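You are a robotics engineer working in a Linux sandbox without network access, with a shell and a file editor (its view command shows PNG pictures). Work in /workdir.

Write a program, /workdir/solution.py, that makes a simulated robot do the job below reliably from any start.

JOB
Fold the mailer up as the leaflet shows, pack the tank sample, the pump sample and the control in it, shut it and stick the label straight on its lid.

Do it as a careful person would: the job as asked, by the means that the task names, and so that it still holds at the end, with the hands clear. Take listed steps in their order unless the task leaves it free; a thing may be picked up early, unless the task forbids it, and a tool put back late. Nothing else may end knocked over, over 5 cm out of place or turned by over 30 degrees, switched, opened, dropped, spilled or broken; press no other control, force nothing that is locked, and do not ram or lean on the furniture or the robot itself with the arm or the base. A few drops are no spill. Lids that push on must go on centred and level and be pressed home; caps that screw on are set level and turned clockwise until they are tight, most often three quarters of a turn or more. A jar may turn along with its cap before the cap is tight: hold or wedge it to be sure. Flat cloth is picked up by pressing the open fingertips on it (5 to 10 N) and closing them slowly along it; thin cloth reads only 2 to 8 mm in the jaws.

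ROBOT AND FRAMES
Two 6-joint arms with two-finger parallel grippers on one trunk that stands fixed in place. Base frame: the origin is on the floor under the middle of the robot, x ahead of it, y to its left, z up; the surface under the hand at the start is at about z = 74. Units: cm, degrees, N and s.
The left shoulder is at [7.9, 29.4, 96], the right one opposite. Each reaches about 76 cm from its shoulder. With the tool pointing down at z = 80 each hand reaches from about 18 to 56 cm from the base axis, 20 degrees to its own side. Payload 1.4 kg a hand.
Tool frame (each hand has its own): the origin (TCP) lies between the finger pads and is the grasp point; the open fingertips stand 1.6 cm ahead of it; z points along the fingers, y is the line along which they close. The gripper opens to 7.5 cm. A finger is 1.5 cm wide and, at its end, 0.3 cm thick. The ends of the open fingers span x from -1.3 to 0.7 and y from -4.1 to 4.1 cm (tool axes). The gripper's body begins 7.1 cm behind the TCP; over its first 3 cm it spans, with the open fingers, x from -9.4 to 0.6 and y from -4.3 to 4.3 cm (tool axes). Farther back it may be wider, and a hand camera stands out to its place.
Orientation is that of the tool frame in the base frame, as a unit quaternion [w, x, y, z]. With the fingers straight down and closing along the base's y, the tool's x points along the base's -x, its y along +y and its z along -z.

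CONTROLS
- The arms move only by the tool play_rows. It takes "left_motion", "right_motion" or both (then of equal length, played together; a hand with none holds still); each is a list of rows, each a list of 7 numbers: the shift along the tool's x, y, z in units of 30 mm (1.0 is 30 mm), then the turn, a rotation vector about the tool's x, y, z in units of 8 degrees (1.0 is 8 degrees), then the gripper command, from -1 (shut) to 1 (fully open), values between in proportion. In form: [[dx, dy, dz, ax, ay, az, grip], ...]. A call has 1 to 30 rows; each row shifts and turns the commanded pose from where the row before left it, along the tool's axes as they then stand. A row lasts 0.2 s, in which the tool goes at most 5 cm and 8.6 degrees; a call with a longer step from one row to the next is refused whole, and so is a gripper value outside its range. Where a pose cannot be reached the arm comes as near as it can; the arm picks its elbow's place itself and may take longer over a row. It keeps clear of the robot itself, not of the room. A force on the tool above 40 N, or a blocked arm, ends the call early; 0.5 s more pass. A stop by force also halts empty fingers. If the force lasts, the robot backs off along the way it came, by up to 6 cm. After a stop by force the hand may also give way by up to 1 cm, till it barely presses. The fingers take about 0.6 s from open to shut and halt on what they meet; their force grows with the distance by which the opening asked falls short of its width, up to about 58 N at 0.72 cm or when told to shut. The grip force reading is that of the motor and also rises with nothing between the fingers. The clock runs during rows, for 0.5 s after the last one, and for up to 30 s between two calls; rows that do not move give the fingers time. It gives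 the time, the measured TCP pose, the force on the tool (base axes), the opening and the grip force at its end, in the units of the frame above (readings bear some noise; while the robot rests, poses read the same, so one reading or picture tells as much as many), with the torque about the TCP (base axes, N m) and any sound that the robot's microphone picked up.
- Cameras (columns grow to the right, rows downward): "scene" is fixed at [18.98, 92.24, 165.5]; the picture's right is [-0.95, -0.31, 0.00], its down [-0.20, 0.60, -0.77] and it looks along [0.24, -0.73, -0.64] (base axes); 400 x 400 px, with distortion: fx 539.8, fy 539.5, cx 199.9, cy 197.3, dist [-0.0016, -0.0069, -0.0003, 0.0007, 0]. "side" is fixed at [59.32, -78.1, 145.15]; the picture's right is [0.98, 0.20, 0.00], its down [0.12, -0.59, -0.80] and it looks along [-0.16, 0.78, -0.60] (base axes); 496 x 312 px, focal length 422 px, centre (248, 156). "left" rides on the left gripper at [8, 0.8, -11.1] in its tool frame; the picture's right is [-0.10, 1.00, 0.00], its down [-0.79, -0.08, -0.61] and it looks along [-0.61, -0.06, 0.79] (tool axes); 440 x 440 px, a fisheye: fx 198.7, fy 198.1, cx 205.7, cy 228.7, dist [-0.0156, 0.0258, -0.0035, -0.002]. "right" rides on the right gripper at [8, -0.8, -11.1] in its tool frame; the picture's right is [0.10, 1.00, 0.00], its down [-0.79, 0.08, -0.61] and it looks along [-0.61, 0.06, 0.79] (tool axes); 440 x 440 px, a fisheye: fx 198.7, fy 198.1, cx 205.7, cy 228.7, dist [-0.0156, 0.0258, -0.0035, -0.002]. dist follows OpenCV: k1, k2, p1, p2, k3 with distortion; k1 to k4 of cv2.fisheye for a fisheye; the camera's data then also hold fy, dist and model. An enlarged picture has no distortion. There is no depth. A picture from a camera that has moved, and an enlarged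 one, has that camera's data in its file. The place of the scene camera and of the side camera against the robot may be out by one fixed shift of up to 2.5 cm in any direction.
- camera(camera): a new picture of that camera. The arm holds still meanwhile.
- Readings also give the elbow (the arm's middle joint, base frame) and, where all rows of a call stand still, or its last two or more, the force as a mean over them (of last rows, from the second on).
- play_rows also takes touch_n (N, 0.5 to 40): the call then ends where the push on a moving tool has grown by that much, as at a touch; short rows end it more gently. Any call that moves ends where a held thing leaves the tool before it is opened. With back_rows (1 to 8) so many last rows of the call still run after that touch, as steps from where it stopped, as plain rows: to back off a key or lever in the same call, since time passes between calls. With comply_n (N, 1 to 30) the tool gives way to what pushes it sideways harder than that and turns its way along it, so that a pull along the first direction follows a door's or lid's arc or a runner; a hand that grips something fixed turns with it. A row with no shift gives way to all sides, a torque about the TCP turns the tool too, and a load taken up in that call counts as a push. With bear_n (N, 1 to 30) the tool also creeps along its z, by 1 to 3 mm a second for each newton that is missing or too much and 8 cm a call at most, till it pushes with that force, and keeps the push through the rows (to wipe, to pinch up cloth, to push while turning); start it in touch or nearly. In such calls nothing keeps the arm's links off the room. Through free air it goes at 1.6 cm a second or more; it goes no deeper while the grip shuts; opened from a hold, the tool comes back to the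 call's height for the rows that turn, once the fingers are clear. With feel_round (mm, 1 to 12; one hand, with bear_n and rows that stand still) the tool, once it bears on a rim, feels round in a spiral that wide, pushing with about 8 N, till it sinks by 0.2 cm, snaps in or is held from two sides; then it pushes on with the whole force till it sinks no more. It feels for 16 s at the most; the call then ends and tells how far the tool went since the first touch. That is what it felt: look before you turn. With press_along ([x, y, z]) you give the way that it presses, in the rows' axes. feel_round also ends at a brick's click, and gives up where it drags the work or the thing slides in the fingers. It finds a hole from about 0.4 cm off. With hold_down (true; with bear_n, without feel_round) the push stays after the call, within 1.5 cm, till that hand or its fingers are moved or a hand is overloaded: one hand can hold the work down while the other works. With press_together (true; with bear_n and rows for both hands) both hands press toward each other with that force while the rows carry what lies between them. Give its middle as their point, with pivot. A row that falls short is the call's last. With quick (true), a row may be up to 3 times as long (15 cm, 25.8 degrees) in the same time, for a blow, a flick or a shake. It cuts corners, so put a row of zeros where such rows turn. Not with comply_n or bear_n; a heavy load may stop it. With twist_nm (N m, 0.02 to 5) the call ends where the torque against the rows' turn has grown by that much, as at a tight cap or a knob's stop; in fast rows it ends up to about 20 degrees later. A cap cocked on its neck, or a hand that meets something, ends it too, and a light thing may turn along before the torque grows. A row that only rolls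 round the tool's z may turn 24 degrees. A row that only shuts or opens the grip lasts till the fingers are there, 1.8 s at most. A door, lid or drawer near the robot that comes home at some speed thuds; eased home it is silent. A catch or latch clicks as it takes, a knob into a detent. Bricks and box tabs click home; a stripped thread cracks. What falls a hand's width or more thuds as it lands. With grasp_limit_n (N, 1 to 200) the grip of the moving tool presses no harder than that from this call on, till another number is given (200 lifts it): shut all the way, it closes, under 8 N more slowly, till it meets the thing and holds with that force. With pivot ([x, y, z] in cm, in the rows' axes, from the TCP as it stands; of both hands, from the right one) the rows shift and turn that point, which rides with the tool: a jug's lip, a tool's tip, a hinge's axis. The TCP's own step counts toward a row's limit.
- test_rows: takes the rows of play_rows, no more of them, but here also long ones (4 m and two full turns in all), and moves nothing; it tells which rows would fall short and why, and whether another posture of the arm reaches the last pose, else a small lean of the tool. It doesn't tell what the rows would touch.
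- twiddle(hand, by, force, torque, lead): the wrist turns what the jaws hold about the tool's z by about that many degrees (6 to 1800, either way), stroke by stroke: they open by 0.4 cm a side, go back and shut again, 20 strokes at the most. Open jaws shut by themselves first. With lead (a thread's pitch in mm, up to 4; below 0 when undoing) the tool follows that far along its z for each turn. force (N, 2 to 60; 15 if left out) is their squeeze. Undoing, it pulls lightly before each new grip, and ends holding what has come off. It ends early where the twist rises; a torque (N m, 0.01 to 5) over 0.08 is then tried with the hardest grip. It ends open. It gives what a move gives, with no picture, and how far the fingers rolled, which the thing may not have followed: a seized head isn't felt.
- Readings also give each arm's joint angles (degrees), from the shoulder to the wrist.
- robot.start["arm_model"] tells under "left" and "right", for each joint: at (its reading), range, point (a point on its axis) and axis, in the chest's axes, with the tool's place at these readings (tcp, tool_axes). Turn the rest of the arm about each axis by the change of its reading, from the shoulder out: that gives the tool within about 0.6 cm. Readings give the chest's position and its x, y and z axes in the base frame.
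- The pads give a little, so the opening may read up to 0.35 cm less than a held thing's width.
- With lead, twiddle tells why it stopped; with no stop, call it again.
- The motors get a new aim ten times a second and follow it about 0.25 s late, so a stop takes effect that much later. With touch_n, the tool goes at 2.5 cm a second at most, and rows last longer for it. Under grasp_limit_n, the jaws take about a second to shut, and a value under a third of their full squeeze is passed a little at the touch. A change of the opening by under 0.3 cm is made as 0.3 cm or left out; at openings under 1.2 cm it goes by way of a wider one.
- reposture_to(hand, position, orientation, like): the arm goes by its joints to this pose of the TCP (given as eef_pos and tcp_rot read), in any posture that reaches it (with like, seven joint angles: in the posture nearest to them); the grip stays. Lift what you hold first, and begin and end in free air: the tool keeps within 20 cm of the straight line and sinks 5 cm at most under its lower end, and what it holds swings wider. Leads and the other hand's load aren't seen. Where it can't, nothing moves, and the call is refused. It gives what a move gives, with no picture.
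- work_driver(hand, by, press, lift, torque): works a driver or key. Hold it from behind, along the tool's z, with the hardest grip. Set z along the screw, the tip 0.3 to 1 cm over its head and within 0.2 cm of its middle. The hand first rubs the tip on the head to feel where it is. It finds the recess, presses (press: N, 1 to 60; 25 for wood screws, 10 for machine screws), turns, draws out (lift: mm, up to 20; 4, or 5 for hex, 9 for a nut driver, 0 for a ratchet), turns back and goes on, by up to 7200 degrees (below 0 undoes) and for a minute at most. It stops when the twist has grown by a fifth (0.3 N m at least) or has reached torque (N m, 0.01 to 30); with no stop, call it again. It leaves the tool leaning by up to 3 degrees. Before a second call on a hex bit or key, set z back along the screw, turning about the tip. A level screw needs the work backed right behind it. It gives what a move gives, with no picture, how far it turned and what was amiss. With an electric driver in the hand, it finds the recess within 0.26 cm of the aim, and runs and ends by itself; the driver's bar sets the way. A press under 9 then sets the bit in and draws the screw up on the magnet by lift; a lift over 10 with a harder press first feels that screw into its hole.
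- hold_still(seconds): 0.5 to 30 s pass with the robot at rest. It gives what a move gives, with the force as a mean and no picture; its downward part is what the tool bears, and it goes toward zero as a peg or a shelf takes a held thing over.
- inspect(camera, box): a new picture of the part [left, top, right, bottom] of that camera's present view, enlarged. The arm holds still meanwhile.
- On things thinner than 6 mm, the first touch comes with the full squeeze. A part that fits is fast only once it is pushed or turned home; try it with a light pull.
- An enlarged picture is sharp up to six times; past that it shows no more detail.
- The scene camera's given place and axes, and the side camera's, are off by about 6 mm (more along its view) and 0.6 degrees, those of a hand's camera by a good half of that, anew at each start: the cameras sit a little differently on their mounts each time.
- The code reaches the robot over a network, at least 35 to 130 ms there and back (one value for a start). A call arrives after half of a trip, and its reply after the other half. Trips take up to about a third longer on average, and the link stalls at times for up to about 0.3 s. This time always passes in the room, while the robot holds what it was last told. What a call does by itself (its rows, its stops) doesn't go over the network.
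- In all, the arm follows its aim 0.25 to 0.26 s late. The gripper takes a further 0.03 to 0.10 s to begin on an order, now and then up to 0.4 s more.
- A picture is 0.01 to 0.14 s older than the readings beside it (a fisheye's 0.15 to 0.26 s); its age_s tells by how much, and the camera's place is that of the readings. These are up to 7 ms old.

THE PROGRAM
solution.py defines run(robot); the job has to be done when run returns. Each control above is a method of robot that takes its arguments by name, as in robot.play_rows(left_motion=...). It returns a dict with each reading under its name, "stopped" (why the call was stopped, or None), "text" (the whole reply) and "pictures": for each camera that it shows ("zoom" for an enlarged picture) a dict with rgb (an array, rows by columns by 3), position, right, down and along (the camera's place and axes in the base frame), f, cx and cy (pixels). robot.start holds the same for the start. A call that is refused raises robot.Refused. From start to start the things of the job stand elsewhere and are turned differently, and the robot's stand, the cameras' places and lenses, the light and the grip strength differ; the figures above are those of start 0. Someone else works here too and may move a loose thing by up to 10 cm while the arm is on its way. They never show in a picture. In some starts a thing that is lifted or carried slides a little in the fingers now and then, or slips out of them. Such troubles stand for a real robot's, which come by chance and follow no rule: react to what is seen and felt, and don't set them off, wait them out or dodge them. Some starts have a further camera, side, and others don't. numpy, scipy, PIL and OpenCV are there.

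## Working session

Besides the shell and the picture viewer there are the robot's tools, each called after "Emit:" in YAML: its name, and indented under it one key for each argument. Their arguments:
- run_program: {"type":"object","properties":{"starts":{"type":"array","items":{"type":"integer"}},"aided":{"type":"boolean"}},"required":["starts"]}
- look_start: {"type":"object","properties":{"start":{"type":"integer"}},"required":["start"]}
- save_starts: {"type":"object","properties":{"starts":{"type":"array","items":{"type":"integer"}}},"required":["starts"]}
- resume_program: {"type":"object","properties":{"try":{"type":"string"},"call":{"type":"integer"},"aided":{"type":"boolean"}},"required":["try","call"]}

Start 0 reads:
t: 0.0
left_eef_pos: [38.02, 19.7, 95.41]
left_tcp_rot: [-0.001, 0.0, 1.0, 0.002]
left_wrist_force: [-0.1, 0.3, -0.9]
left_moment: [0.02, -0.01, -0.02]
left_width: 7.49
left_gripper_force: 0.1
left_joint angles: [15.9, 24.0, 0.0, 81.3, 74.9, 90.2, 15.9]
left_elbow: [18.2, 26.5, 120.1]
right_eef_pos: [35.55, -48.22, 95.41]
right_tcp_rot: [0.002, 0.001, 1.0, -0.009]
right_wrist_force: [0.5, 0.3, -1.0]
right_moment: [-0.08, 0.01, -0.02]
right_width: 7.49
right_gripper_force: 0.0
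right_joint angles: [-27.9, 24.8, 0.0, 80.1, 74.4, 90.8, -27.8]
right_elbow: [17.6, -36.1, 120.0]
chest position: [-0.0, 0.0, 96.0]
chest axes: [[1.0, 0.0, 0.0], [0.0, 1.0, 0.0], [0.0, 0.0, 1.0]]
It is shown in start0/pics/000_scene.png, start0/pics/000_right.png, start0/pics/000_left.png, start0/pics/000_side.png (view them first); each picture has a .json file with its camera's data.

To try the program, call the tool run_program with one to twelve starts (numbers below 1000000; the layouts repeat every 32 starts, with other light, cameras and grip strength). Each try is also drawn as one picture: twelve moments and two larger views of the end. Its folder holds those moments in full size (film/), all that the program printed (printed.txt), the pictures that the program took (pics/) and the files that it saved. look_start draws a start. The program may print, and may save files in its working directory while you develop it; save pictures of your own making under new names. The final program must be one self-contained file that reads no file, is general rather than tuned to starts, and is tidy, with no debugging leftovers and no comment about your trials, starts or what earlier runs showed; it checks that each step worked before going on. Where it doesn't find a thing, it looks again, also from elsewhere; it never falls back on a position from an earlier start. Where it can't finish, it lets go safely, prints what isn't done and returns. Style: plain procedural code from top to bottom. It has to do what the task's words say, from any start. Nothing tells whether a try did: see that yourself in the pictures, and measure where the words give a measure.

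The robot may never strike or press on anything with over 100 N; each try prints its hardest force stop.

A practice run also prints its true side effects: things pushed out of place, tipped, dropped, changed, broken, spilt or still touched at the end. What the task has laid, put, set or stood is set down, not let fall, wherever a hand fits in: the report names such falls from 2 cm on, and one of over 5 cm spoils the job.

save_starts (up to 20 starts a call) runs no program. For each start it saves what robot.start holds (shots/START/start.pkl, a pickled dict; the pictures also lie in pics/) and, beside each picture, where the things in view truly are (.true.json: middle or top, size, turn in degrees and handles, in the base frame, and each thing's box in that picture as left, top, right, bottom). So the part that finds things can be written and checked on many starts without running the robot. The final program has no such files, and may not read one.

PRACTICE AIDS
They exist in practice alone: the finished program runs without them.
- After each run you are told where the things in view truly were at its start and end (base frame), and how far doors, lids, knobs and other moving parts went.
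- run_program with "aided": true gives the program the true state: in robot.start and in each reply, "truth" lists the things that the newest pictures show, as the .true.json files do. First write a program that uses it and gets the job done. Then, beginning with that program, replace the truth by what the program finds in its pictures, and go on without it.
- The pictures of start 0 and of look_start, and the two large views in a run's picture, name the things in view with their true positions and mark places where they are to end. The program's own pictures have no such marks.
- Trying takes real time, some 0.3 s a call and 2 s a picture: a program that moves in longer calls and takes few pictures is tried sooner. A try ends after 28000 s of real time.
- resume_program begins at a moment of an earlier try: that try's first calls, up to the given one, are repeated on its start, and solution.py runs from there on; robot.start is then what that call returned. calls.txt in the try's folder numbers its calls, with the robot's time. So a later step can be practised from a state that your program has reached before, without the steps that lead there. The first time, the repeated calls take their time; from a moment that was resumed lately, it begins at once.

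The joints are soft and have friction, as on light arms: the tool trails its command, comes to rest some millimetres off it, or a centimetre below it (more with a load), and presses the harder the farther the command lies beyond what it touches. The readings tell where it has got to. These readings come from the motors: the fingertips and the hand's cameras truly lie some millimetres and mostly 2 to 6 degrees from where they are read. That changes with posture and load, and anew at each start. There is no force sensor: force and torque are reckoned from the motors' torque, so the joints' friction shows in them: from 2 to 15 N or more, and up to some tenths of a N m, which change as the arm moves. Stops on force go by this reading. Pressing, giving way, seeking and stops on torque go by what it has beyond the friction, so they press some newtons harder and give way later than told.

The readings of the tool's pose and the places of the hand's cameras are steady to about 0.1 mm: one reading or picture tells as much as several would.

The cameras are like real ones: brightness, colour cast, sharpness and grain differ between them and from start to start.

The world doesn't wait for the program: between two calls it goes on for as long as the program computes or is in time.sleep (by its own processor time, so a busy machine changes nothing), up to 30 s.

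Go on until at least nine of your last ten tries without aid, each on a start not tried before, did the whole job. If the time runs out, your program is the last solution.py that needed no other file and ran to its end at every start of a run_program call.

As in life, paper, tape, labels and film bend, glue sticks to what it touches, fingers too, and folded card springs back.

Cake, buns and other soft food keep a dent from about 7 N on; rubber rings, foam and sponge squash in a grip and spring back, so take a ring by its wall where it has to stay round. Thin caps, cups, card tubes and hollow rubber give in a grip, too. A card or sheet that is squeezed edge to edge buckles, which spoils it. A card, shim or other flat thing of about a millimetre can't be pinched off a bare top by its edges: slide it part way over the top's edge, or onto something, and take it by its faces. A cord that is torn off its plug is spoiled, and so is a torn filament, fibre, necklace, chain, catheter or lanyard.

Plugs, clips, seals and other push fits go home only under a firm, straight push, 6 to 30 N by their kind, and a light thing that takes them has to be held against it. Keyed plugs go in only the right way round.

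```bash
cd /workdir; ls -laR . | head -50; for f in start0/pics/*.json; do echo $f; cat $f; echo; done; nproc; free -g; python3 -c "import cv2, scipy, numpy; print(cv2.__version__, scipy.__version__, numpy.__version__)"
```

```text
.:
total 16
drwxr-xr-x  4 agent agent 4096 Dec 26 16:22 .
drwxr-xr-x 22 root  root  4096 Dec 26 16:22 ..
drwxr-xr-x  2 agent agent 4096 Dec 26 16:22 pics
drwxr-xr-x  3 agent agent 4096 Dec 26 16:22 start0

./pics:
total 8
drwxr-xr-x 2 agent agent 4096 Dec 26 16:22 .
drwxr-xr-x 4 agent agent 4096 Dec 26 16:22 ..

./start0:
total 12
drwxr-xr-x 3 agent agent 4096 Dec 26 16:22 .
drwxr-xr-x 4 agent agent 4096 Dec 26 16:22 ..
drwxr-xr-x 2 agent agent 4096 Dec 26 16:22 pics

./start0/pics:
total 1052
drwxr-xr-x 2 agent agent   4096 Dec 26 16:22 .
drwxr-xr-x 3 agent agent   4096 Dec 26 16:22 ..
-rw-r--r-- 1 agent agent    273 Jan  1  1970 000_left.json
-rw-r--r-- 1 agent agent 281094 Jan  1  1970 000_left.png
-rw-r--r-- 1 agent agent    275 Jan  1  1970 000_right.json
-rw-r--r-- 1 agent agent 242741 Jan  1  1970 000_right.png
-rw-r--r-- 1 agent agent    275 Jan  1  1970 000_scene.json
-rw-r--r-- 1 agent agent 247483 Jan  1  1970 000_scene.png
-rw-r--r-- 1 agent agent    195 Jan  1  1970 000_side.json
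-rw-r--r-- 1 agent agent 273594 Jan  1  1970 000_side.png
start0/pics/000_left.json
{"position": [29.92, 20.45, 106.5], "right": [0.0972, 0.9952, 0.0046], "down": [0.7884, -0.0798, 0.6101], "along": [0.6074, -0.0557, -0.7924], "f": 198.7, "cx": 205.7, "cy": 228.7, "fy": 198.1, "dist": [-0.0156, 0.0258, -0.0035, -0.002], "model": "fisheye", "age_s": 0.228}
start0/pics/000_right.json
{"position": [27.55, -48.88, 106.54], "right": [-0.0963, 0.9952, -0.0189], "down": [0.7854, 0.0876, 0.6127], "along": [0.6115, 0.0442, -0.7901], "f": 198.7, "cx": 205.7, "cy": 228.7, "fy": 198.1, "dist": [-0.0156, 0.0258, -0.0035, -0.002], "model": "fisheye", "age_s": 0.196}
start0/pics/000_scene.json
{"position": [18.98, 92.24, 165.5], "right": [-0.9494, -0.3141, 0.0], "down": [-0.1999, 0.6042, -0.7714], "along": [0.2423, -0.7323, -0.6364], "f": 539.8, "cx": 199.9, "cy": 197.3, "fy": 539.5, "dist": [-0.0016, -0.0069, -0.0003, 0.0007, 0], "model": "radial", "age_s": 0.04}
start0/pics/000_side.json
{"position": [59.32, -78.1, 145.15], "right": [0.9799, 0.1996, 0.0], "down": [0.1201, -0.5896, -0.7987], "along": [-0.1594, 0.7827, -0.6017], "f": 421.6, "cx": 248.0, "cy": 156.0, "age_s": 0.049}
2
               total        used        free      shared  buff/cache   available
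Mem:               3           0           3           0           0           3
Swap:              0           0           0
4.12.0 1.16.1 2.3.5
```

View /workdir/start0/pics/000_scene.png

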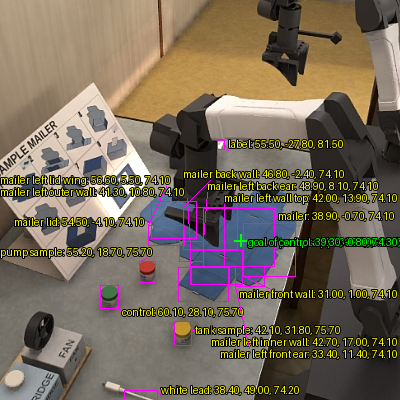

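View /workdir/start0/pics/000_right.png

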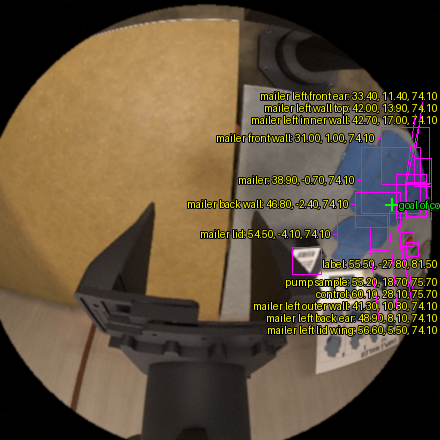

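View /workdir/start0/pics/000_left.png

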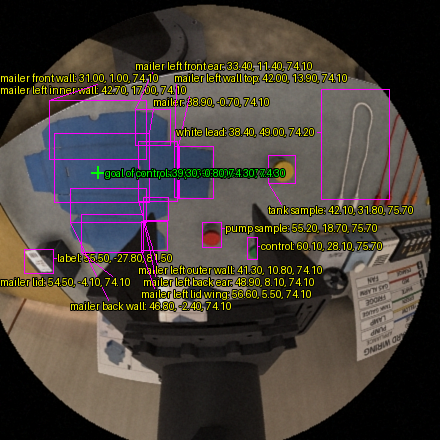

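View /workdir/start0/pics/000_side.png

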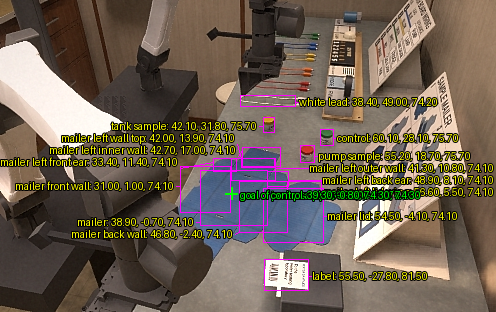

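Emit:
save_starts:
  starts: [0,1,2,3,4,5,6,7,8,9,10,11,12,13,14,15]

```text
shots/0: start.pkl, pics/000_scene.true.json, pics/000_right.true.json, pics/000_left.true.json, pics/000_side.true.json
shots/1: start.pkl, pics/000_scene.true.json, pics/000_right.true.json, pics/000_left.true.json, pics/000_side.true.json
shots/2: start.pkl, pics/000_scene.true.json, pics/000_right.true.json, pics/000_left.true.json, pics/000_side.true.json
shots/3: start.pkl, pics/000_scene.true.json, pics/000_right.true.json, pics/000_left.true.json, pics/000_side.true.json
shots/4: start.pkl, pics/000_scene.true.json, pics/000_right.true.json, pics/000_left.true.json, pics/000_side.true.json
shots/5: start.pkl, pics/000_scene.true.json, pics/000_right.true.json, pics/000_left.true.json, pics/000_side.true.json
shots/6: start.pkl, pics/000_scene.true.json, pics/000_right.true.json, pics/000_left.true.json, pics/000_side.true.json
shots/7: start.pkl, pics/000_scene.true.json, pics/000_right.true.json, pics/000_left.true.json, pics/000_side.true.json
shots/8: start.pkl, pics/000_scene.true.json, pics/000_right.true.json, pics/000_left.true.json, pics/000_side.true.json
shots/9: start.pkl, pics/000_scene.true.json, pics/000_right.true.json, pics/000_left.true.json, pics/000_side.true.json
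shots/10: start.pkl, pics/000_scene.true.json, pics/000_right.true.json, pics/000_left.true.json, pics/000_side.true.json
shots/11: start.pkl, pics/000_scene.true.json, pics/000_right.true.json, pics/000_left.true.json, pics/000_side.true.json
shots/12: start.pkl, pics/000_scene.true.json, pics/000_right.true.json, pics/000_left.true.json, pics/000_side.true.json
shots/13: start.pkl, pics/000_scene.true.json, pics/000_right.true.json, pics/000_left.true.json, pics/000_side.true.json
shots/14: start.pkl, pics/000_scene.true.json, pics/000_right.true.json, pics/000_left.true.json, pics/000_side.true.json
shots/15: start.pkl, pics/000_scene.true.json, pics/000_right.true.json, pics/000_left.true.json, pics/000_side.true.json
```

```bash
cd /workdir; ls -R shots | head -40; cat shots/0/pics/*scene.true.json; python3 -c "
import pickle
d=pickle.load(open('shots/0/start.pkl','rb'))
for k,v in d.items():
    if k=='pictures':
        for c,p in v.items(): print(c,{a:(b if a!='rgb' else b.shape) for a,b in p.items()})
    else: print(k,v)
"
```

```text
shots:
0
1
10
11
12
13
14
15
2
3
4
5
6
7
8
9

shots/0:
pics
start.pkl

shots/0/pics:
000_left.json
000_left.png
000_left.true.json
000_right.json
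000_right.png
000_right.true.json
000_scene.json
000_scene.png
000_scene.true.json
000_side.json
000_side.png
000_side.true.json

shots/1:
pics
start.pkl

{"time_s": 0.0, "things": [{"name": "mailer", "centre": [38.9, -0.7, 74.1], "size": [17.6, 10.3, 0.3], "yaw": -102.0, "tilt": 0, "foot_top_z": [74.0, 74.3], "box": [203, 208, 274, 266]}, {"name": "tank sample", "centre": [42.1, 31.8, 75.7], "size": [3.6, 3.6, 3.4], "yaw": -121.0, "tilt": 0, "foot_top_z": [74.0, 77.4], "box": [174, 321, 191, 345]}, {"name": "mailer inside", "top": [39.3, -0.8, 74.3], "size": [13.2, 7.6], "yaw": -102.0}, {"name": "pump sample", "centre": [55.2, 18.7, 75.7], "size": [3.6, 3.6, 3.4], "yaw": -37.0, "tilt": 0, "foot_top_z": [74.0, 77.4], "box": [139, 261, 155, 282]}, {"name": "control", "centre": [60.1, 28.1, 75.7], "size": [3.6, 3.6, 3.4], "yaw": -14.0, "tilt": 0, "foot_top_z": [74.0, 77.4], "box": [100, 285, 118, 308]}, {"name": "label", "centre": [55.5, -27.8, 81.5], "size": [6.0, 8.0, 0.0], "yaw": -85.0, "tilt": 0, "foot_top_z": [81.5, 81.6], "box": [217, 140, 224, 149]}, {"name": "mailer left inner wall", "centre": [42.7, 17.0, 74.1], "handles": [[43.1, 19.0, 74.1]], "moves": "turns", "axis": [0.98, -0.21, 0.0], "pivot": [42.1, 14.2, 74.1], "now": -0.0, "shut_open": [90.0, 0.0], "box": [178, 267, 228, 301]}, {"name": "mailer left wall top", "centre": [42.0, 13.9, 74.1], "moves": "turns", "axis": [0.98, -0.21, 0.0], "pivot": [41.9, 13.6, 74.1], "now": -0.0, "shut_open": [90.0, 0.0], "box": [191, 266, 229, 284]}, {"name": "mailer left front ear", "centre": [33.4, 11.4, 74.1], "handles": [[34.1, 13.0, 74.1]], "moves": "turns", "axis": [0.98, -0.21, 0.0], "pivot": [32.7, 9.3, 74.1], "now": -0.0, "shut_open": [90.0, 0.0], "box": [235, 266, 264, 286]}, {"name": "mailer left outer wall", "centre":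 [41.3, 10.8, 74.1], "moves": "turns", "axis": [0.98, -0.21, 0.0], "pivot": [40.7, 7.9, 74.1], "now": -0.0, "shut_open": [90.0, 0.0], "box": [190, 250, 242, 284]}, {"name": "mailer left back ear", "centre": [48.9, 8.1, 74.1], "handles": [[48.8, 9.9, 74.1]], "moves": "turns", "axis": [0.98, -0.21, 0.0], "pivot": [48.6, 5.9, 74.1], "now": 0.0, "shut_open": [90.0, 0.0], "box": [179, 241, 203, 261]}, {"name": "mailer front wall", "centre": [31.0, 1.0, 74.1], "moves": "turns", "axis": [0.21, 0.98, 0.0], "pivot": [33.8, 0.4, 74.1], "now": 0.0, "shut_open": [90.0, 0.0], "box": [243, 223, 295, 276]}, {"name": "mailer left lid wing", "centre": [56.6, 5.5, 74.1], "handles": [[58.0, 7.3, 74.1]], "moves": "turns", "axis": [0.98, -0.21, 0.0], "pivot": [55.9, 3.5, 74.1], "now": 0.0, "shut_open": [90.0, 0.0], "box": [148, 225, 184, 245]}, {"name": "mailer back wall", "centre": [46.8, -2.4, 74.1], "moves": "turns", "axis": [-0.21, -0.98, 0.0], "pivot": [43.9, -1.8, 74.1], "now": -0.0, "shut_open": [90.0, 0.0], "box": [183, 207, 237, 249]}, {"name": "mailer lid", "centre": [54.5, -4.1, 74.1], "moves": "turns", "axis": [-0.21, -0.98, 0.0], "pivot": [49.6, -3.0, 74.1], "now": -0.0, "shut_open": [90.0, 0.0], "box": [151, 201, 196, 238]}, {"name": "white lead", "centre": [38.4, 49.0, 74.2], "corners": [[30.2, 50.8, 74.2], [30.2, 47.1, 74.2], [48.3, 46.8, 74.6], [48.3, 51.2, 74.6]], "top_z": 74.6, "box": [124, 390, 157, 401]}]}stopped None
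text t: 0.0
left_eef_pos: [38.02, 19.7, 95.41]
left_tcp_rot: [-0.001, 0.0, 1.0, 0.002]
left_wrist_force: [-0.1, 0.3, -0.9]
left_moment: [0.02, -0.01, -0.02]
left_width: 7.49
left_gripper_force: 0.1
left_joint angles: [15.9, 24.0, 0.0, 81.3, 74.9, 90.2, 15.9]
left_elbow: [18.2, 26.5, 120.1]
right_eef_pos: [35.55, -48.22, 95.41]
right_tcp_rot: [0.002, 0.001, 1.0, -0.009]
right_wrist_force: [0.5, 0.3, -1.0]
right_moment: [-0.08, 0.01, -0.02]
right_width: 7.49
right_gripper_force: 0.0
right_joint angles: [-27.9, 24.8, 0.0, 80.1, 74.4, 90.8, -27.8]
right_elbow: [17.6, -36.1, 120.0]
chest position: [-0.0, 0.0, 96.0]
chest axes: [[1.0, 0.0, 0.0], [0.0, 1.0, 0.0], [0.0, 0.0, 1.0]]
t 0.0
left_eef_pos [38.02, 19.7, 95.41]
left_tcp_rot [-0.001, 0.0, 1.0, 0.002]
left_wrist_force [-0.1, 0.3, -0.9]
left_moment [0.02, -0.01, -0.02]
left_width 7.49
left_gripper_force 0.1
left_joint angles [15.9, 24.0, 0.0, 81.3, 74.9, 90.2, 15.9]
left_elbow [18.2, 26.5, 120.1]
right_eef_pos [35.55, -48.22, 95.41]
right_tcp_rot [0.002, 0.001, 1.0, -0.009]
right_wrist_force [0.5, 0.3, -1.0]
right_moment [-0.08, 0.01, -0.02]
right_width 7.49
right_gripper_force 0.0
right_joint angles [-27.9, 24.8, 0.0, 80.1, 74.4, 90.8, -27.8]
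right_elbow [17.6, -36.1, 120.0]
chest position [-0.0, 0.0, 96.0]
chest axes [[1.0, 0.0, 0.0], [0.0, 1.0, 0.0], [0.0, 0.0, 1.0]]
scene {'position': array([ 18.98,  92.24, 165.5 ]), 'right': array([-0.9494, -0.3141,  0.    ]), 'down': array([-0.1999,  0.6042, -0.7714]), 'along': array([ 0.2423, -0.7323, -0.6364]), 'f': 539.8, 'cx': 199.9, 'cy': 197.3, 'fy': 539.5, 'dist': array([-0.0016, -0.0069, -0.0003,  0.0007,  0.    ]), 'model': 'radial', 'age_s': 0.04, 'rgb': (400, 400, 3)}
right {'position': array([ 27.55, -48.88, 106.54]), 'right': array([-0.0963,  0.9952, -0.0189]), 'down': array([0.7854, 0.0876, 0.6127]), 'along': array([ 0.6115,  0.0442, -0.7901]), 'f': 198.7, 'cx': 205.7, 'cy': 228.7, 'fy': 198.1, 'dist': array([-0.0156,  0.0258, -0.0035, -0.002 ]), 'model': 'fisheye', 'age_s': 0.196, 'rgb': (440, 440, 3)}
left {'position': array([ 29.92,  20.45, 106.5 ]), 'right': array([0.0972, 0.9952, 0.0046]), 'down': array([ 0.7884, -0.0798,  0.6101]), 'along': array([ 0.6074, -0.0557, -0.7924]), 'f': 198.7, 'cx': 205.7, 'cy': 228.7, 'fy': 198.1, 'dist': array([-0.0156,  0.0258, -0.0035, -0.002 ]), 'model': 'fisheye', 'age_s': 0.228, 'rgb': (440, 440, 3)}
side {'position': array([ 59.32, -78.1 , 145.15]), 'right': array([0.9799, 0.1996, 0.    ]), 'down': array([ 0.1201, -0.5896, -0.7987]), 'along': array([-0.1594,  0.7827, -0.6017]), 'f': 421.6, 'cx': 248.0, 'cy': 156.0, 'age_s': 0.049, 'rgb': (312, 496, 3)}
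arm_model {'left': {'at': [15.91, 23.98, 0.0, 81.32, 74.9, 90.25, 15.92], 'range': [[-148.0, 173.0], [-88.0, 118.0], [0.0, 0.0], [2.0, 175.0], [-88.0, 88.0], [2.0, 178.0], [-118.0, 118.0]], 'point': [[6.0, 30.0, -4.09], [7.92, 29.45, 0.0], [7.92, 29.45, 0.0], [18.24, 26.51, 24.12], [42.49, 19.6, 23.44], [46.27, 18.52, 16.03], [42.46, 19.62, 12.51]], 'axis': [[0.0, 0.0, -1.0], [0.2741, 0.9617, 0.0], [0.0, 0.0, 0.0], [0.2741, 0.9617, 0.0], [0.2741, 0.9617, 0.0], [0.9617, -0.2741, -0.0035], [0.0022, -0.0051, 1.0]], 'slides': [False, False, False, False, False, False, False], 'tcp': [38.03, 19.69, -0.58], 'tool_axes': [[-1.0, -0.0002, 0.0022], [-0.0002, 1.0, 0.0051], [-0.0022, 0.0051, -1.0]]}, 'right': {'at': [-27.88, 24.8, 0.0, 80.14, 74.44, 90.84, -27.8], 'range': [[-148.0, 173.0], [-88.0, 118.0], [0.0, 0.0], [2.0, 175.0], [-88.0, 88.0], [2.0, 178.0], [-118.0, 118.0]], 'point': [[6.0, -30.0, -4.09], [7.77, -30.93, 0.0], [7.77, -30.93, 0.0], [17.56, -36.11, 23.97], [39.85, -47.9, 23.45], [43.41, -49.79, 16.09], [39.93, -48.0, 12.52]], 'axis': [[0.0, 0.0, 1.0], [0.4676, 0.884, 0.0], [0.0, 0.0, 0.0], [0.4676, 0.884, 0.0], [0.4676, 0.884, 0.0], [-0.8839, 0.4675, -0.0108], [0.0027, -0.0181, -0.9998]], 'slides': [False, False, False, False, False, False, False], 'tcp': [35.56, -48.23, -0.59], 'tool_axes': [[-1.0, 0.0015, -0.0027], [0.0015, 0.9998, -0.0181], [0.0027, -0.0181, -0.9998]]}}
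```

```bash
cd /workdir; mkdir -p v; cat > mont.py <<'E'
import sys,cv2,numpy as np
def mont(files,out,cols=2,scale=1.0,label=True):
    ims=[cv2.imread(f) if isinstance(f,str) else f for f in files]
    ims=[cv2.resize(i,None,fx=scale,fy=scale,interpolation=cv2.INTER_CUBIC) for i in ims]
    h=max(i.shape[0] for i in ims);w=max(i.shape[1] for i in ims)
    rows=(len(ims)+cols-1)//cols
    M=np.zeros((rows*h,cols*w,3),np.uint8)
    for k,i in enumerate(ims):
        if label and isinstance(files[k],str):
            i=i.copy();cv2.putText(i,'/'.join(files[k].split('/')[-3:]).replace('pics/','').replace('.png',''),(3,12),0,0.42,(0,255,255),1)
        M[(k//cols)*h:(k//cols)*h+i.shape[0],(k%cols)*w:(k%cols)*w+i.shape[1]]=i
    cv2.imwrite(out,M)
if __name__=='__main__':
    mont(sys.argv[4:],sys.argv[1],int(sys.argv[2]),float(sys.argv[3]))
E
python3 mont.py v/a.png 2 1.7 shots/0/pics/000_{scene,side,left,right}.png
python3 - <<'E'
import json,glob,pickle
for s in range(16):
    th={}
    for f in glob.glob(f'shots/{s}/pics/*.true.json'):
        for t in json.load(open(f))['things']: th[t['name']]=t
    d=pickle.load(open(f'shots/{s}/start.pkl','rb'))
    print(s,list(d['pictures']),d['left_eef_pos'],d['right_eef_pos'])
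    for n in th:
        if 'moves' in th[n]: continue
        t=th[n]
        print('   ',n,t.get('centre',t.get('top')),t.get('size'),t.get('yaw'))
E
```

```text
0 ['scene', 'right', 'left', 'side'] [38.02, 19.7, 95.41] [35.55, -48.22, 95.41]
    mailer [38.9, -0.7, 74.1] [17.6, 10.3, 0.3] -102.0
    tank sample [42.1, 31.8, 75.7] [3.6, 3.6, 3.4] -121.0
    mailer inside [39.3, -0.8, 74.3] [13.2, 7.6] -102.0
    pump sample [55.2, 18.7, 75.7] [3.6, 3.6, 3.4] -37.0
    control [60.1, 28.1, 75.7] [3.6, 3.6, 3.4] -14.0
    label [55.5, -27.8, 81.5] [6.0, 8.0, 0.0] -85.0
    white lead [38.4, 49.0, 74.2] None None
1 ['scene', 'right', 'left', 'side'] [32.89, 52.23, 95.47] [35.08, -18.04, 95.42]
    mailer [50.8, -9.8, 74.1] [17.6, 10.3, 0.3] 74.0
    tank sample [50.9, 18.1, 75.7] [3.6, 3.6, 3.4] 72.0
    mailer inside [50.4, -9.7, 74.3] [13.2, 7.6] 74.0
    pump sample [48.7, 26.4, 75.7] [3.6, 3.6, 3.4] -85.0
    control [58.1, 19.2, 75.7] [3.6, 3.6, 3.4] -99.0
    label [55.6, -37.4, 81.5] [6.0, 8.0, 0.0] -83.0
    red lead [43.4, 56.0, 74.2] None None
    white lead [43.4, 44.0, 74.2] None None
2 ['scene', 'right', 'left', 'side'] [27.45, 19.02, 101.56] [26.84, -5.08, 97.81]
    mailer [37.7, -2.3, 74.1] [17.6, 10.3, 0.3] -110.0
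    tank sample [53.2, 17.0, 75.7] [3.6, 3.6, 3.4] -116.0
    mailer inside [38.1, -2.4, 74.3] [13.2, 7.6] -110.0
    pump sample [63.0, 26.7, 75.7] [3.6, 3.6, 3.4] 57.0
    control [51.3, 31.8, 75.7] [3.6, 3.6, 3.4] 22.0
    label [49.5, -28.3, 81.5] [6.0, 8.0, 0.0] -109.0
3 ['scene', 'right', 'left', 'side'] [29.87, 25.87, 102.1] [26.73, -5.53, 100.04]
    mailer [51.6, 11.6, 74.1] [17.6, 10.3, 0.3] 130.0
    tank sample [64.9, 35.5, 75.7] [3.6, 3.6, 3.4] -137.0
    mailer inside [51.3, 11.3, 74.3] [13.2, 7.6] 130.0
    pump sample [66.1, 22.7, 75.7] [3.6, 3.6, 3.4] 79.0
    control [60.0, 28.9, 75.7] [3.6, 3.6, 3.4] 107.0
    label [56.7, -26.3, 81.5] [6.0, 8.0, 0.0] -109.0
4 ['scene', 'right', 'left', 'side'] [25.36, 47.54, 101.57] [33.85, -50.88, 95.38]
    mailer [48.0, -4.9, 74.1] [17.6, 10.3, 0.3] -124.0
    tank sample [43.8, 19.0, 75.7] [3.6, 3.6, 3.4] 101.0
    mailer inside [48.4, -5.1, 74.3] [13.2, 7.6] -124.0
    pump sample [65.1, 29.9, 75.7] [3.6, 3.6, 3.4] 41.0
    control [54.7, 17.8, 75.7] [3.6, 3.6, 3.4] -39.0
    label [61.9, -31.1, 81.5] [6.0, 8.0, 0.0] -90.0
    white lead [48.4, 49.0, 74.2] None None
    red lead [48.4, 61.0, 74.2] None None
    label feeder [66.2, -31.0, 77.7] [12.0, 11.8, 7.5] -90.0
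    white plug [60.4, 51.2, 74.6] [1.3, 1.3, 4.6] -90.0
5 ['scene', 'right', 'left', 'side'] [32.44, 37.76, 100.13] [27.01, 2.02, 95.86]
    mailer [35.8, 17.1, 74.1] [17.6, 10.3, 0.3] -102.0
    tank sample [57.0, 31.7, 75.7] [3.6, 3.6, 3.4] -164.0
    mailer inside [36.2, 17.0, 74.3] [13.2, 7.6] -102.0
    pump sample [53.2, 43.5, 75.7] [3.6, 3.6, 3.4] 166.0
    control [50.4, 32.3, 75.7] [3.6, 3.6, 3.4] -49.0
    label [56.3, -17.3, 81.5] [6.0, 8.0, 0.0] -91.0
6 ['scene', 'right', 'left', 'side'] [31.84, 23.29, 95.45] [36.04, -47.51, 95.27]
    mailer [40.6, 0.7, 74.1] [17.6, 10.3, 0.3] -109.0
    tank sample [51.2, 33.7, 75.7] [3.6, 3.6, 3.4] 10.0
    mailer inside [41.0, 0.5, 74.3] [13.2, 7.6] -109.0
    pump sample [72.1, 21.6, 75.7] [3.6, 3.6, 3.4] -64.0
    control [38.3, 25.3, 75.7] [3.6, 3.6, 3.4] -142.0
    label [53.0, -24.7, 81.5] [6.0, 8.0, 0.0] -93.0
    label feeder [57.3, -24.9, 77.7] [12.0, 11.8, 7.5] -93.0
7 ['scene', 'right', 'left', 'side'] [23.61, 49.25, 101.91] [26.58, -5.43, 95.44]
    mailer [37.3, 1.8, 74.1] [17.6, 10.3, 0.3] -120.0
    tank sample [33.3, 22.5, 75.7] [3.6, 3.6, 3.4] 46.0
    mailer inside [37.6, 1.6, 74.3] [13.2, 7.6] -120.0
    pump sample [46.0, 29.9, 75.7] [3.6, 3.6, 3.4] -178.0
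    control [53.8, 23.5, 75.7] [3.6, 3.6, 3.4] -12.0
    label [51.4, -35.1, 81.5] [6.0, 8.0, 0.0] -54.0
8 ['scene', 'right', 'left', 'side'] [27.37, 44.85, 101.33] [29.85, -14.35, 101.2]
    mailer [48.1, -8.4, 74.1] [17.6, 10.3, 0.3] 123.0
    tank sample [59.7, 16.3, 75.7] [3.6, 3.6, 3.4] 165.0
    mailer inside [47.8, -8.6, 74.3] [13.2, 7.6] 123.0
    pump sample [60.9, 5.4, 75.7] [3.6, 3.6, 3.4] -95.0
    control [39.8, 19.8, 75.7] [3.6, 3.6, 3.4] 122.0
    label [58.6, -42.9, 81.5] [6.0, 8.0, 0.0] -63.0
    white lead [43.4, 39.0, 74.2] None None
    red lead [43.4, 51.0, 74.2] None None
9 ['scene', 'right', 'left', 'side'] [29.8, 26.05, 95.49] [32.29, -8.61, 95.46]
    mailer [44.3, 2.7, 74.1] [17.6, 10.3, 0.3] -104.0
    tank sample [34.1, 21.5, 75.7] [3.6, 3.6, 3.4] 125.0
    mailer inside [44.7, 2.6, 74.3] [13.2, 7.6] -104.0
    pump sample [33.8, 37.8, 75.7] [3.6, 3.6, 3.4] 143.0
    control [44.3, 29.1, 75.7] [3.6, 3.6, 3.4] 30.0
    label [43.0, -27.8, 81.5] [6.0, 8.0, 0.0] -58.0
    label feeder [46.7, -25.5, 77.7] [12.0, 11.8, 7.5] -58.0
10 ['scene', 'right', 'left', 'side'] [31.22, 12.06, 95.46] [35.45, -17.35, 95.42]
    mailer [35.7, -7.1, 74.1] [17.6, 10.3, 0.3] -107.0
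    tank sample [33.3, 16.2, 75.7] [3.6, 3.6, 3.4] 51.0
    mailer inside [36.1, -7.2, 74.3] [13.2, 7.6] -107.0
    pump sample [48.4, 17.1, 75.7] [3.6, 3.6, 3.4] -146.0
    control [40.2, 19.1, 75.7] [3.6, 3.6, 3.4] 20.0
    label [53.4, -41.6, 81.5] [6.0, 8.0, 0.0] -89.0
11 ['scene', 'right', 'left', 'side'] [33.61, 20.93, 95.42] [31.88, -9.69, 95.44]
    mailer [44.0, -2.6, 74.1] [17.6, 10.3, 0.3] -81.0
    tank sample [68.1, 35.1, 75.7] [3.6, 3.6, 3.4] -63.0
    mailer inside [44.4, -2.6, 74.3] [13.2, 7.6] -81.0
    pump sample [50.9, 20.4, 75.7] [3.6, 3.6, 3.4] 133.0
    control [62.7, 18.6, 75.7] [3.6, 3.6, 3.4] 92.0
    label [63.8, -25.4, 81.5] [6.0, 8.0, 0.0] -85.0
12 ['scene', 'right', 'left', 'side'] [23.05, 49.61, 101.41] [26.45, -7.53, 100.81]
    mailer [43.2, 3.9, 74.1] [17.6, 10.3, 0.3] -119.0
    tank sample [53.4, 36.7, 75.7] [3.6, 3.6, 3.4] -76.0
    mailer inside [43.6, 3.7, 74.3] [13.2, 7.6] -119.0
    pump sample [57.9, 16.2, 75.7] [3.6, 3.6, 3.4] 32.0
    control [48.7, 30.4, 75.7] [3.6, 3.6, 3.4] 35.0
    label [57.9, -33.4, 81.5] [6.0, 8.0, 0.0] -64.0
    white lead [38.4, 49.0, 74.2] None None
    red lead [38.4, 61.0, 74.2] None None
13 ['scene', 'right', 'left', 'side'] [31.02, 54.13, 95.46] [31.38, -11.21, 98.27]
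    mailer [47.1, -5.6, 74.1] [17.6, 10.3, 0.3] -121.0
    tank sample [70.3, 22.2, 75.7] [3.6, 3.6, 3.4] -74.0
    mailer inside [47.4, -5.8, 74.3] [13.2, 7.6] -121.0
    pump sample [47.4, 22.3, 75.7] [3.6, 3.6, 3.4] -173.0
    control [55.3, 30.2, 75.7] [3.6, 3.6, 3.4] -146.0
    label [59.3, -32.0, 81.5] [6.0, 8.0, 0.0] -95.0
    white lead [43.4, 49.0, 74.2] None None
    red lead [43.4, 61.0, 74.2] None None
    white plug [55.4, 51.2, 74.6] [1.3, 1.3, 4.6] -90.0
    red plug [55.4, 58.8, 74.6] [1.3, 1.3, 4.6] -90.0
14 ['scene', 'right', 'left', 'side'] [29.46, 15.71, 98.4] [25.8, -8.68, 100.34]
    mailer [51.2, 4.2, 74.1] [17.6, 10.3, 0.3] 103.0
    tank sample [65.4, 19.6, 75.7] [3.6, 3.6, 3.4] -145.0
    mailer inside [50.8, 4.1, 74.3] [13.2, 7.6] 103.0
    pump sample [49.3, 33.0, 75.7] [3.6, 3.6, 3.4] -36.0
    control [36.1, 22.5, 75.7] [3.6, 3.6, 3.4] -6.0
    label [38.0, -27.8, 81.5] [6.0, 8.0, 0.0] -77.0
15 ['scene', 'right', 'left', 'side'] [35.3, 17.89, 95.49] [28.21, -43.18, 97.85]
    mailer [45.7, 1.9, 74.1] [17.6, 10.3, 0.3] 137.0
    tank sample [70.3, 19.6, 75.7] [3.6, 3.6, 3.4] -100.0
    mailer inside [45.4, 1.6, 74.3] [13.2, 7.6] 137.0
    pump sample [58.8, 23.3, 75.7] [3.6, 3.6, 3.4] -12.0
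    control [49.0, 36.2, 75.7] [3.6, 3.6, 3.4] 74.0
    label [43.2, -32.4, 81.5] [6.0, 8.0, 0.0] -83.0
    label feeder [47.5, -31.9, 77.7] [12.0, 11.8, 7.5] -83.0
```

View /workdir/v/a.png

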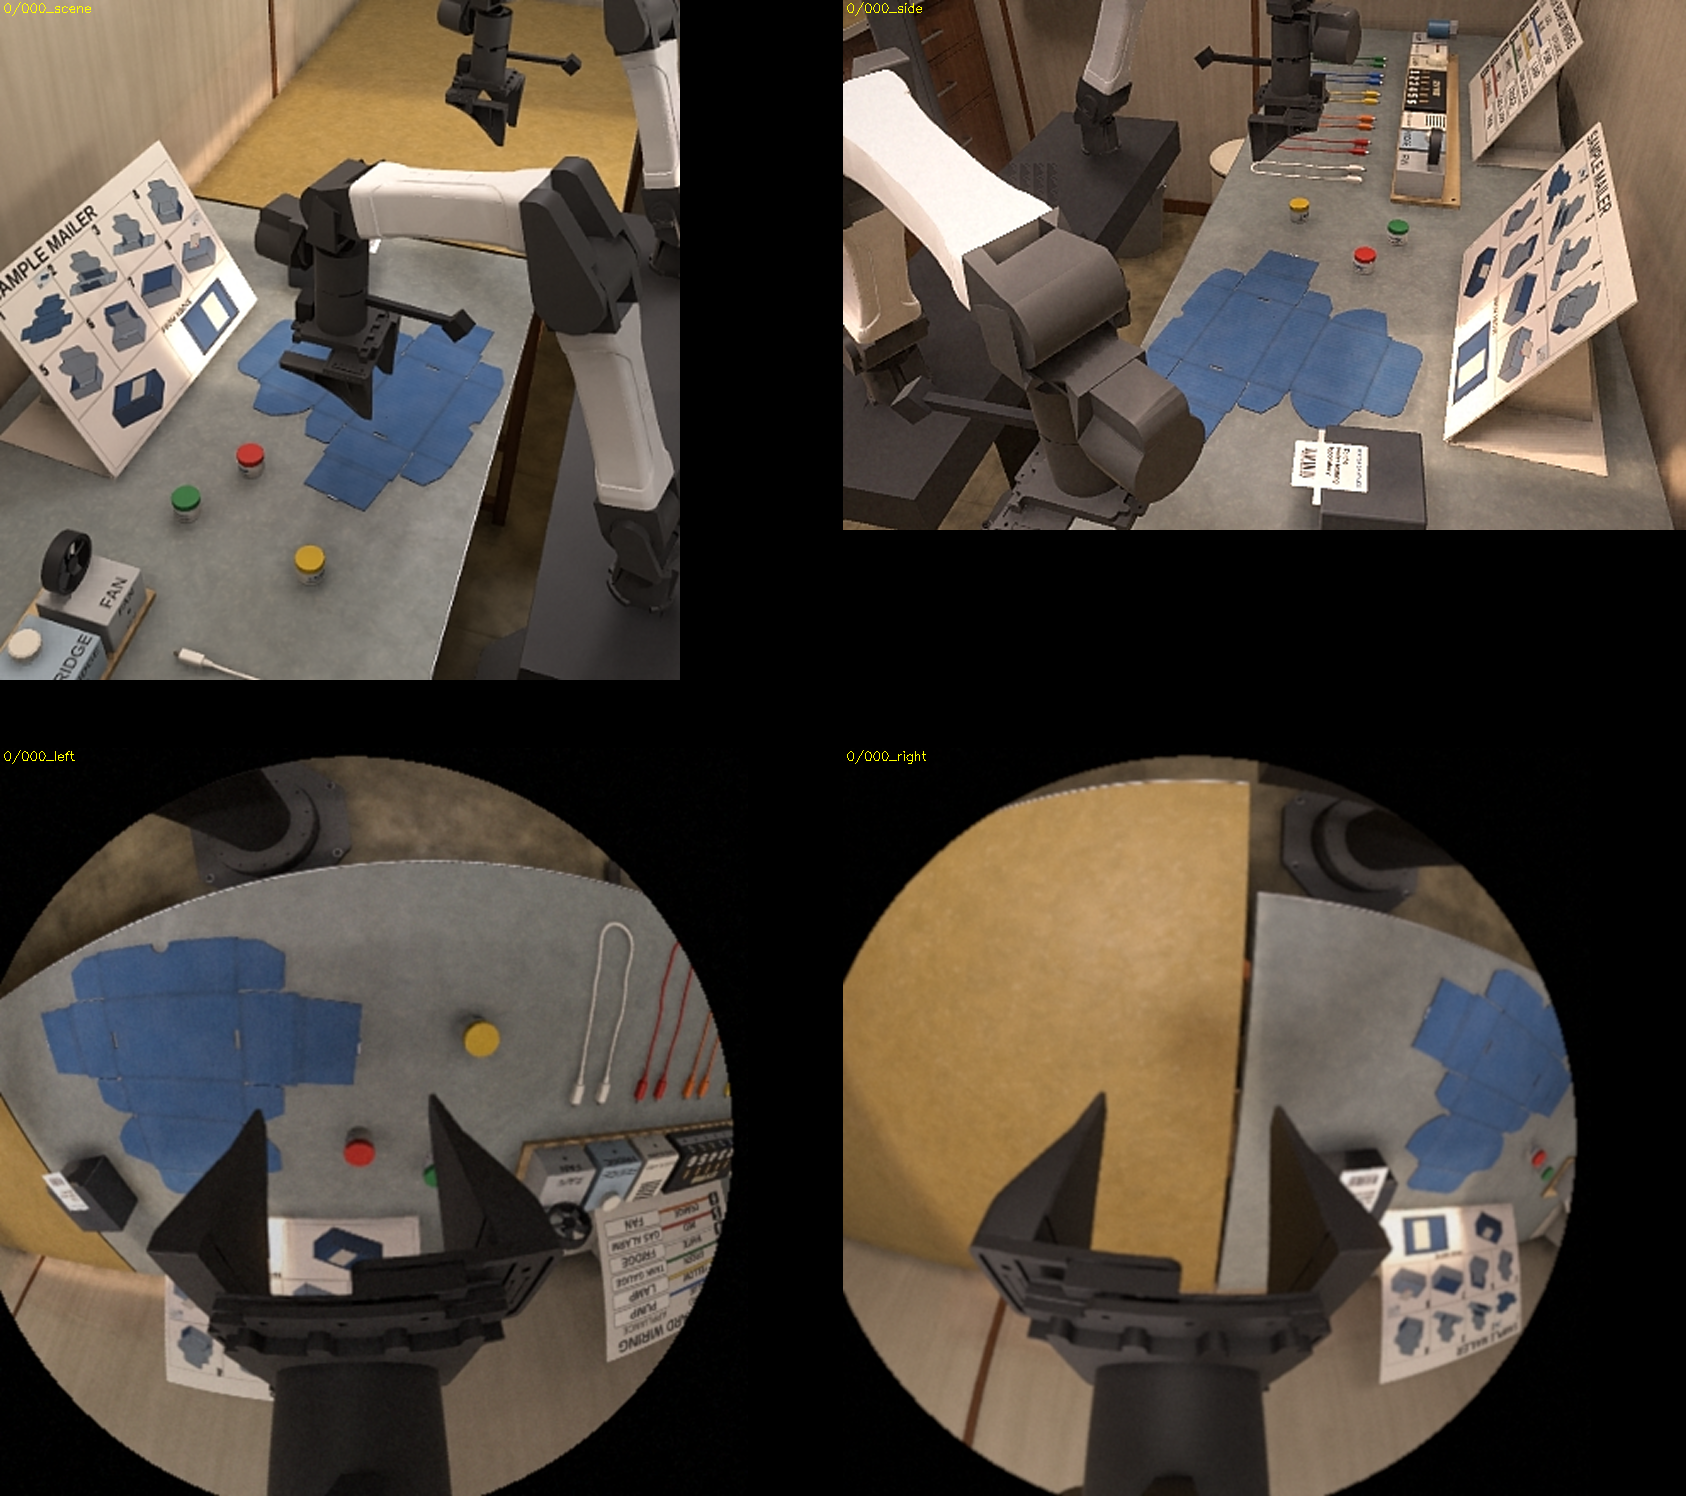

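```bash
cd /workdir; python3 mont.py v/a.png 4 1.0 shots/{1,2,3,4,5,6,7,8,9,10,11,12,13,14,15}/pics/000_side.png; python3 - <<'E'
import json,glob,pickle
for s in [0,1,3]:
    th={}
    for f in glob.glob(f'shots/{s}/pics/*.true.json'):
        for t in json.load(open(f))['things']: th[t['name']]=t
    for n in th:
        if 'moves' in th[n]: 
            t=th[n]; t.pop('box'); print(t)
E
```

```text
{'name': 'mailer left inner wall', 'centre': [42.7, 17.0, 74.1], 'handles': [[43.1, 19.0, 74.1]], 'moves': 'turns', 'axis': [0.98, -0.21, 0.0], 'pivot': [42.1, 14.2, 74.1], 'now': -0.0, 'shut_open': [90.0, 0.0]}
{'name': 'mailer left wall top', 'centre': [42.0, 13.9, 74.1], 'moves': 'turns', 'axis': [0.98, -0.21, 0.0], 'pivot': [41.9, 13.6, 74.1], 'now': -0.0, 'shut_open': [90.0, 0.0]}
{'name': 'mailer left front ear', 'centre': [33.4, 11.4, 74.1], 'handles': [[34.1, 13.0, 74.1]], 'moves': 'turns', 'axis': [0.98, -0.21, 0.0], 'pivot': [32.7, 9.3, 74.1], 'now': -0.0, 'shut_open': [90.0, 0.0]}
{'name': 'mailer left outer wall', 'centre': [41.3, 10.8, 74.1], 'moves': 'turns', 'axis': [0.98, -0.21, 0.0], 'pivot': [40.7, 7.9, 74.1], 'now': -0.0, 'shut_open': [90.0, 0.0]}
{'name': 'mailer left back ear', 'centre': [48.9, 8.1, 74.1], 'handles': [[48.8, 9.9, 74.1]], 'moves': 'turns', 'axis': [0.98, -0.21, 0.0], 'pivot': [48.6, 5.9, 74.1], 'now': 0.0, 'shut_open': [90.0, 0.0]}
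{'name': 'mailer front wall', 'centre': [31.0, 1.0, 74.1], 'moves': 'turns', 'axis': [0.21, 0.98, 0.0], 'pivot': [33.8, 0.4, 74.1], 'now': 0.0, 'shut_open': [90.0, 0.0]}
{'name': 'mailer left lid wing', 'centre': [56.6, 5.5, 74.1], 'handles': [[58.0, 7.3, 74.1]], 'moves': 'turns', 'axis': [0.98, -0.21, 0.0], 'pivot': [55.9, 3.5, 74.1], 'now': 0.0, 'shut_open': [90.0, 0.0]}
{'name': 'mailer back wall', 'centre': [46.8, -2.4, 74.1], 'moves': 'turns', 'axis': [-0.21, -0.98, 0.0], 'pivot': [43.9, -1.8, 74.1], 'now': -0.0, 'shut_open': [90.0, 0.0]}
{'name': 'mailer lid', 'centre': [54.5, -4.1, 74.1], 'moves': 'turns', 'axis': [-0.21, -0.98, 0.0], 'pivot': [49.6, -3.0, 74.1], 'now': -0.0, 'shut_open': [90.0, 0.0]}
{'name': 'mailer left lid wing', 'centre': [32.8, -14.9, 74.1], 'handles': [[31.2, -16.5, 74.1]], 'moves': 'turns', 'axis': [-0.96, 0.28, 0.0], 'pivot': [33.5, -12.9, 74.1], 'now': 0.0, 'shut_open': [90.0, 0.0]}
{'name': 'mailer left back ear', 'centre': [40.3, -18.0, 74.1], 'handles': [[40.2, -19.7, 74.1]], 'moves': 'turns', 'axis': [-0.96, 0.28, 0.0], 'pivot': [40.7, -15.8, 74.1], 'now': 0.0, 'shut_open': [90.0, 0.0]}
{'name': 'mailer lid', 'centre': [35.5, -5.4, 74.1], 'moves': 'turns', 'axis': [0.28, 0.96, 0.0], 'pivot': [40.3, -6.8, 74.1], 'now': -0.0, 'shut_open': [90.0, 0.0]}
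{'name': 'mailer left outer wall', 'centre': [47.6, -21.1, 74.1], 'moves': 'turns', 'axis': [-0.96, 0.28, 0.0], 'pivot': [48.4, -18.3, 74.1], 'now': -0.0, 'shut_open': [90.0, 0.0]}
{'name': 'mailer back wall', 'centre': [43.1, -7.6, 74.1], 'moves': 'turns', 'axis': [0.28, 0.96, 0.0], 'pivot': [45.9, -8.4, 74.1], 'now': -0.0, 'shut_open': [90.0, 0.0]}
{'name': 'mailer left wall top', 'centre': [46.7, -24.2, 74.1], 'moves': 'turns', 'axis': [-0.96, 0.28, 0.0], 'pivot': [46.8, -23.9, 74.1], 'now': -0.0, 'shut_open': [90.0, 0.0]}
{'name': 'mailer left inner wall', 'centre': [45.8, -27.3, 74.1], 'handles': [[45.3, -29.3, 74.1]], 'moves': 'turns', 'axis': [-0.96, 0.28, 0.0], 'pivot': [46.6, -24.6, 74.1], 'now': -0.0, 'shut_open': [90.0, 0.0]}
{'name': 'mailer tuck flap', 'centre': [28.3, -3.4, 74.1], 'handles': [[26.6, -2.9, 74.1]], 'moves': 'turns', 'axis': [0.28, 0.96, 0.0], 'pivot': [30.7, -4.1, 74.1], 'now': -0.0, 'shut_open': [90.0, 0.0]}
{'name': 'mailer tuck flap', 'centre': [33.7, -3.6, 74.1], 'handles': [[32.4, -4.7, 74.1]], 'moves': 'turns', 'axis': [-0.65, 0.76, 0.0], 'pivot': [35.7, -1.9, 74.1], 'now': -0.0, 'shut_open': [90.0, 0.0]}
{'name': 'mailer lid', 'centre': [39.4, 1.3, 74.1], 'moves': 'turns', 'axis': [-0.65, 0.76, 0.0], 'pivot': [43.2, 4.5, 74.1], 'now': -0.0, 'shut_open': [90.0, 0.0]}
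{'name': 'mailer right inner wall', 'centre': [39.9, 25.4, 74.1], 'handles': [[38.5, 27.0, 74.1]], 'moves': 'turns', 'axis': [0.76, 0.65, 0.0], 'pivot': [41.7, 23.3, 74.1], 'now': 0.0, 'shut_open': [90.0, 0.0]}
{'name': 'mailer right lid wing', 'centre': [33.1, 8.7, 74.1], 'handles': [[31.0, 9.6, 74.1]], 'moves': 'turns', 'axis': [0.76, 0.65, 0.0], 'pivot': [34.6, 7.3, 74.1], 'now': 0.0, 'shut_open': [90.0, 0.0]}
{'name': 'mailer right wall top', 'centre': [41.9, 23.0, 74.1], 'moves': 'turns', 'axis': [0.76, 0.65, 0.0], 'pivot': [42.1, 22.7, 74.1], 'now': 0.0, 'shut_open': [90.0, 0.0]}
{'name': 'mailer right back ear', 'centre': [38.6, 14.7, 74.1], 'handles': [[37.8, 16.2, 74.1]], 'moves': 'turns', 'axis': [0.76, 0.65, 0.0], 'pivot': [39.9, 12.8, 74.1], 'now': 0.0, 'shut_open': [90.0, 0.0]}
{'name': 'mailer right outer wall', 'centre': [44.0, 20.6, 74.1], 'moves': 'turns', 'axis': [0.76, 0.65, 0.0], 'pivot': [45.9, 18.3, 74.1], 'now': -0.0, 'shut_open': [90.0, 0.0]}
{'name': 'mailer left lid wing', 'centre': [45.8, -6.2, 74.1], 'handles': [[46.3, -8.4, 74.1]], 'moves': 'turns', 'axis': [-0.76, -0.65, 0.0], 'pivot': [44.5, -4.5, 74.1], 'now': 0.0, 'shut_open': [90.0, 0.0]}
{'name': 'mailer back wall', 'centre': [45.4, 6.4, 74.1], 'moves': 'turns', 'axis': [-0.65, 0.76, 0.0], 'pivot': [47.7, 8.3, 74.1], 'now': -0.0, 'shut_open': [90.0, 0.0]}
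{'name': 'mailer right front ear', 'centre': [50.7, 24.9, 74.1], 'handles': [[49.3, 25.9, 74.1]], 'moves': 'turns', 'axis': [0.76, 0.65, 0.0], 'pivot': [52.3, 23.3, 74.1], 'now': -0.0, 'shut_open': [90.0, 0.0]}
```

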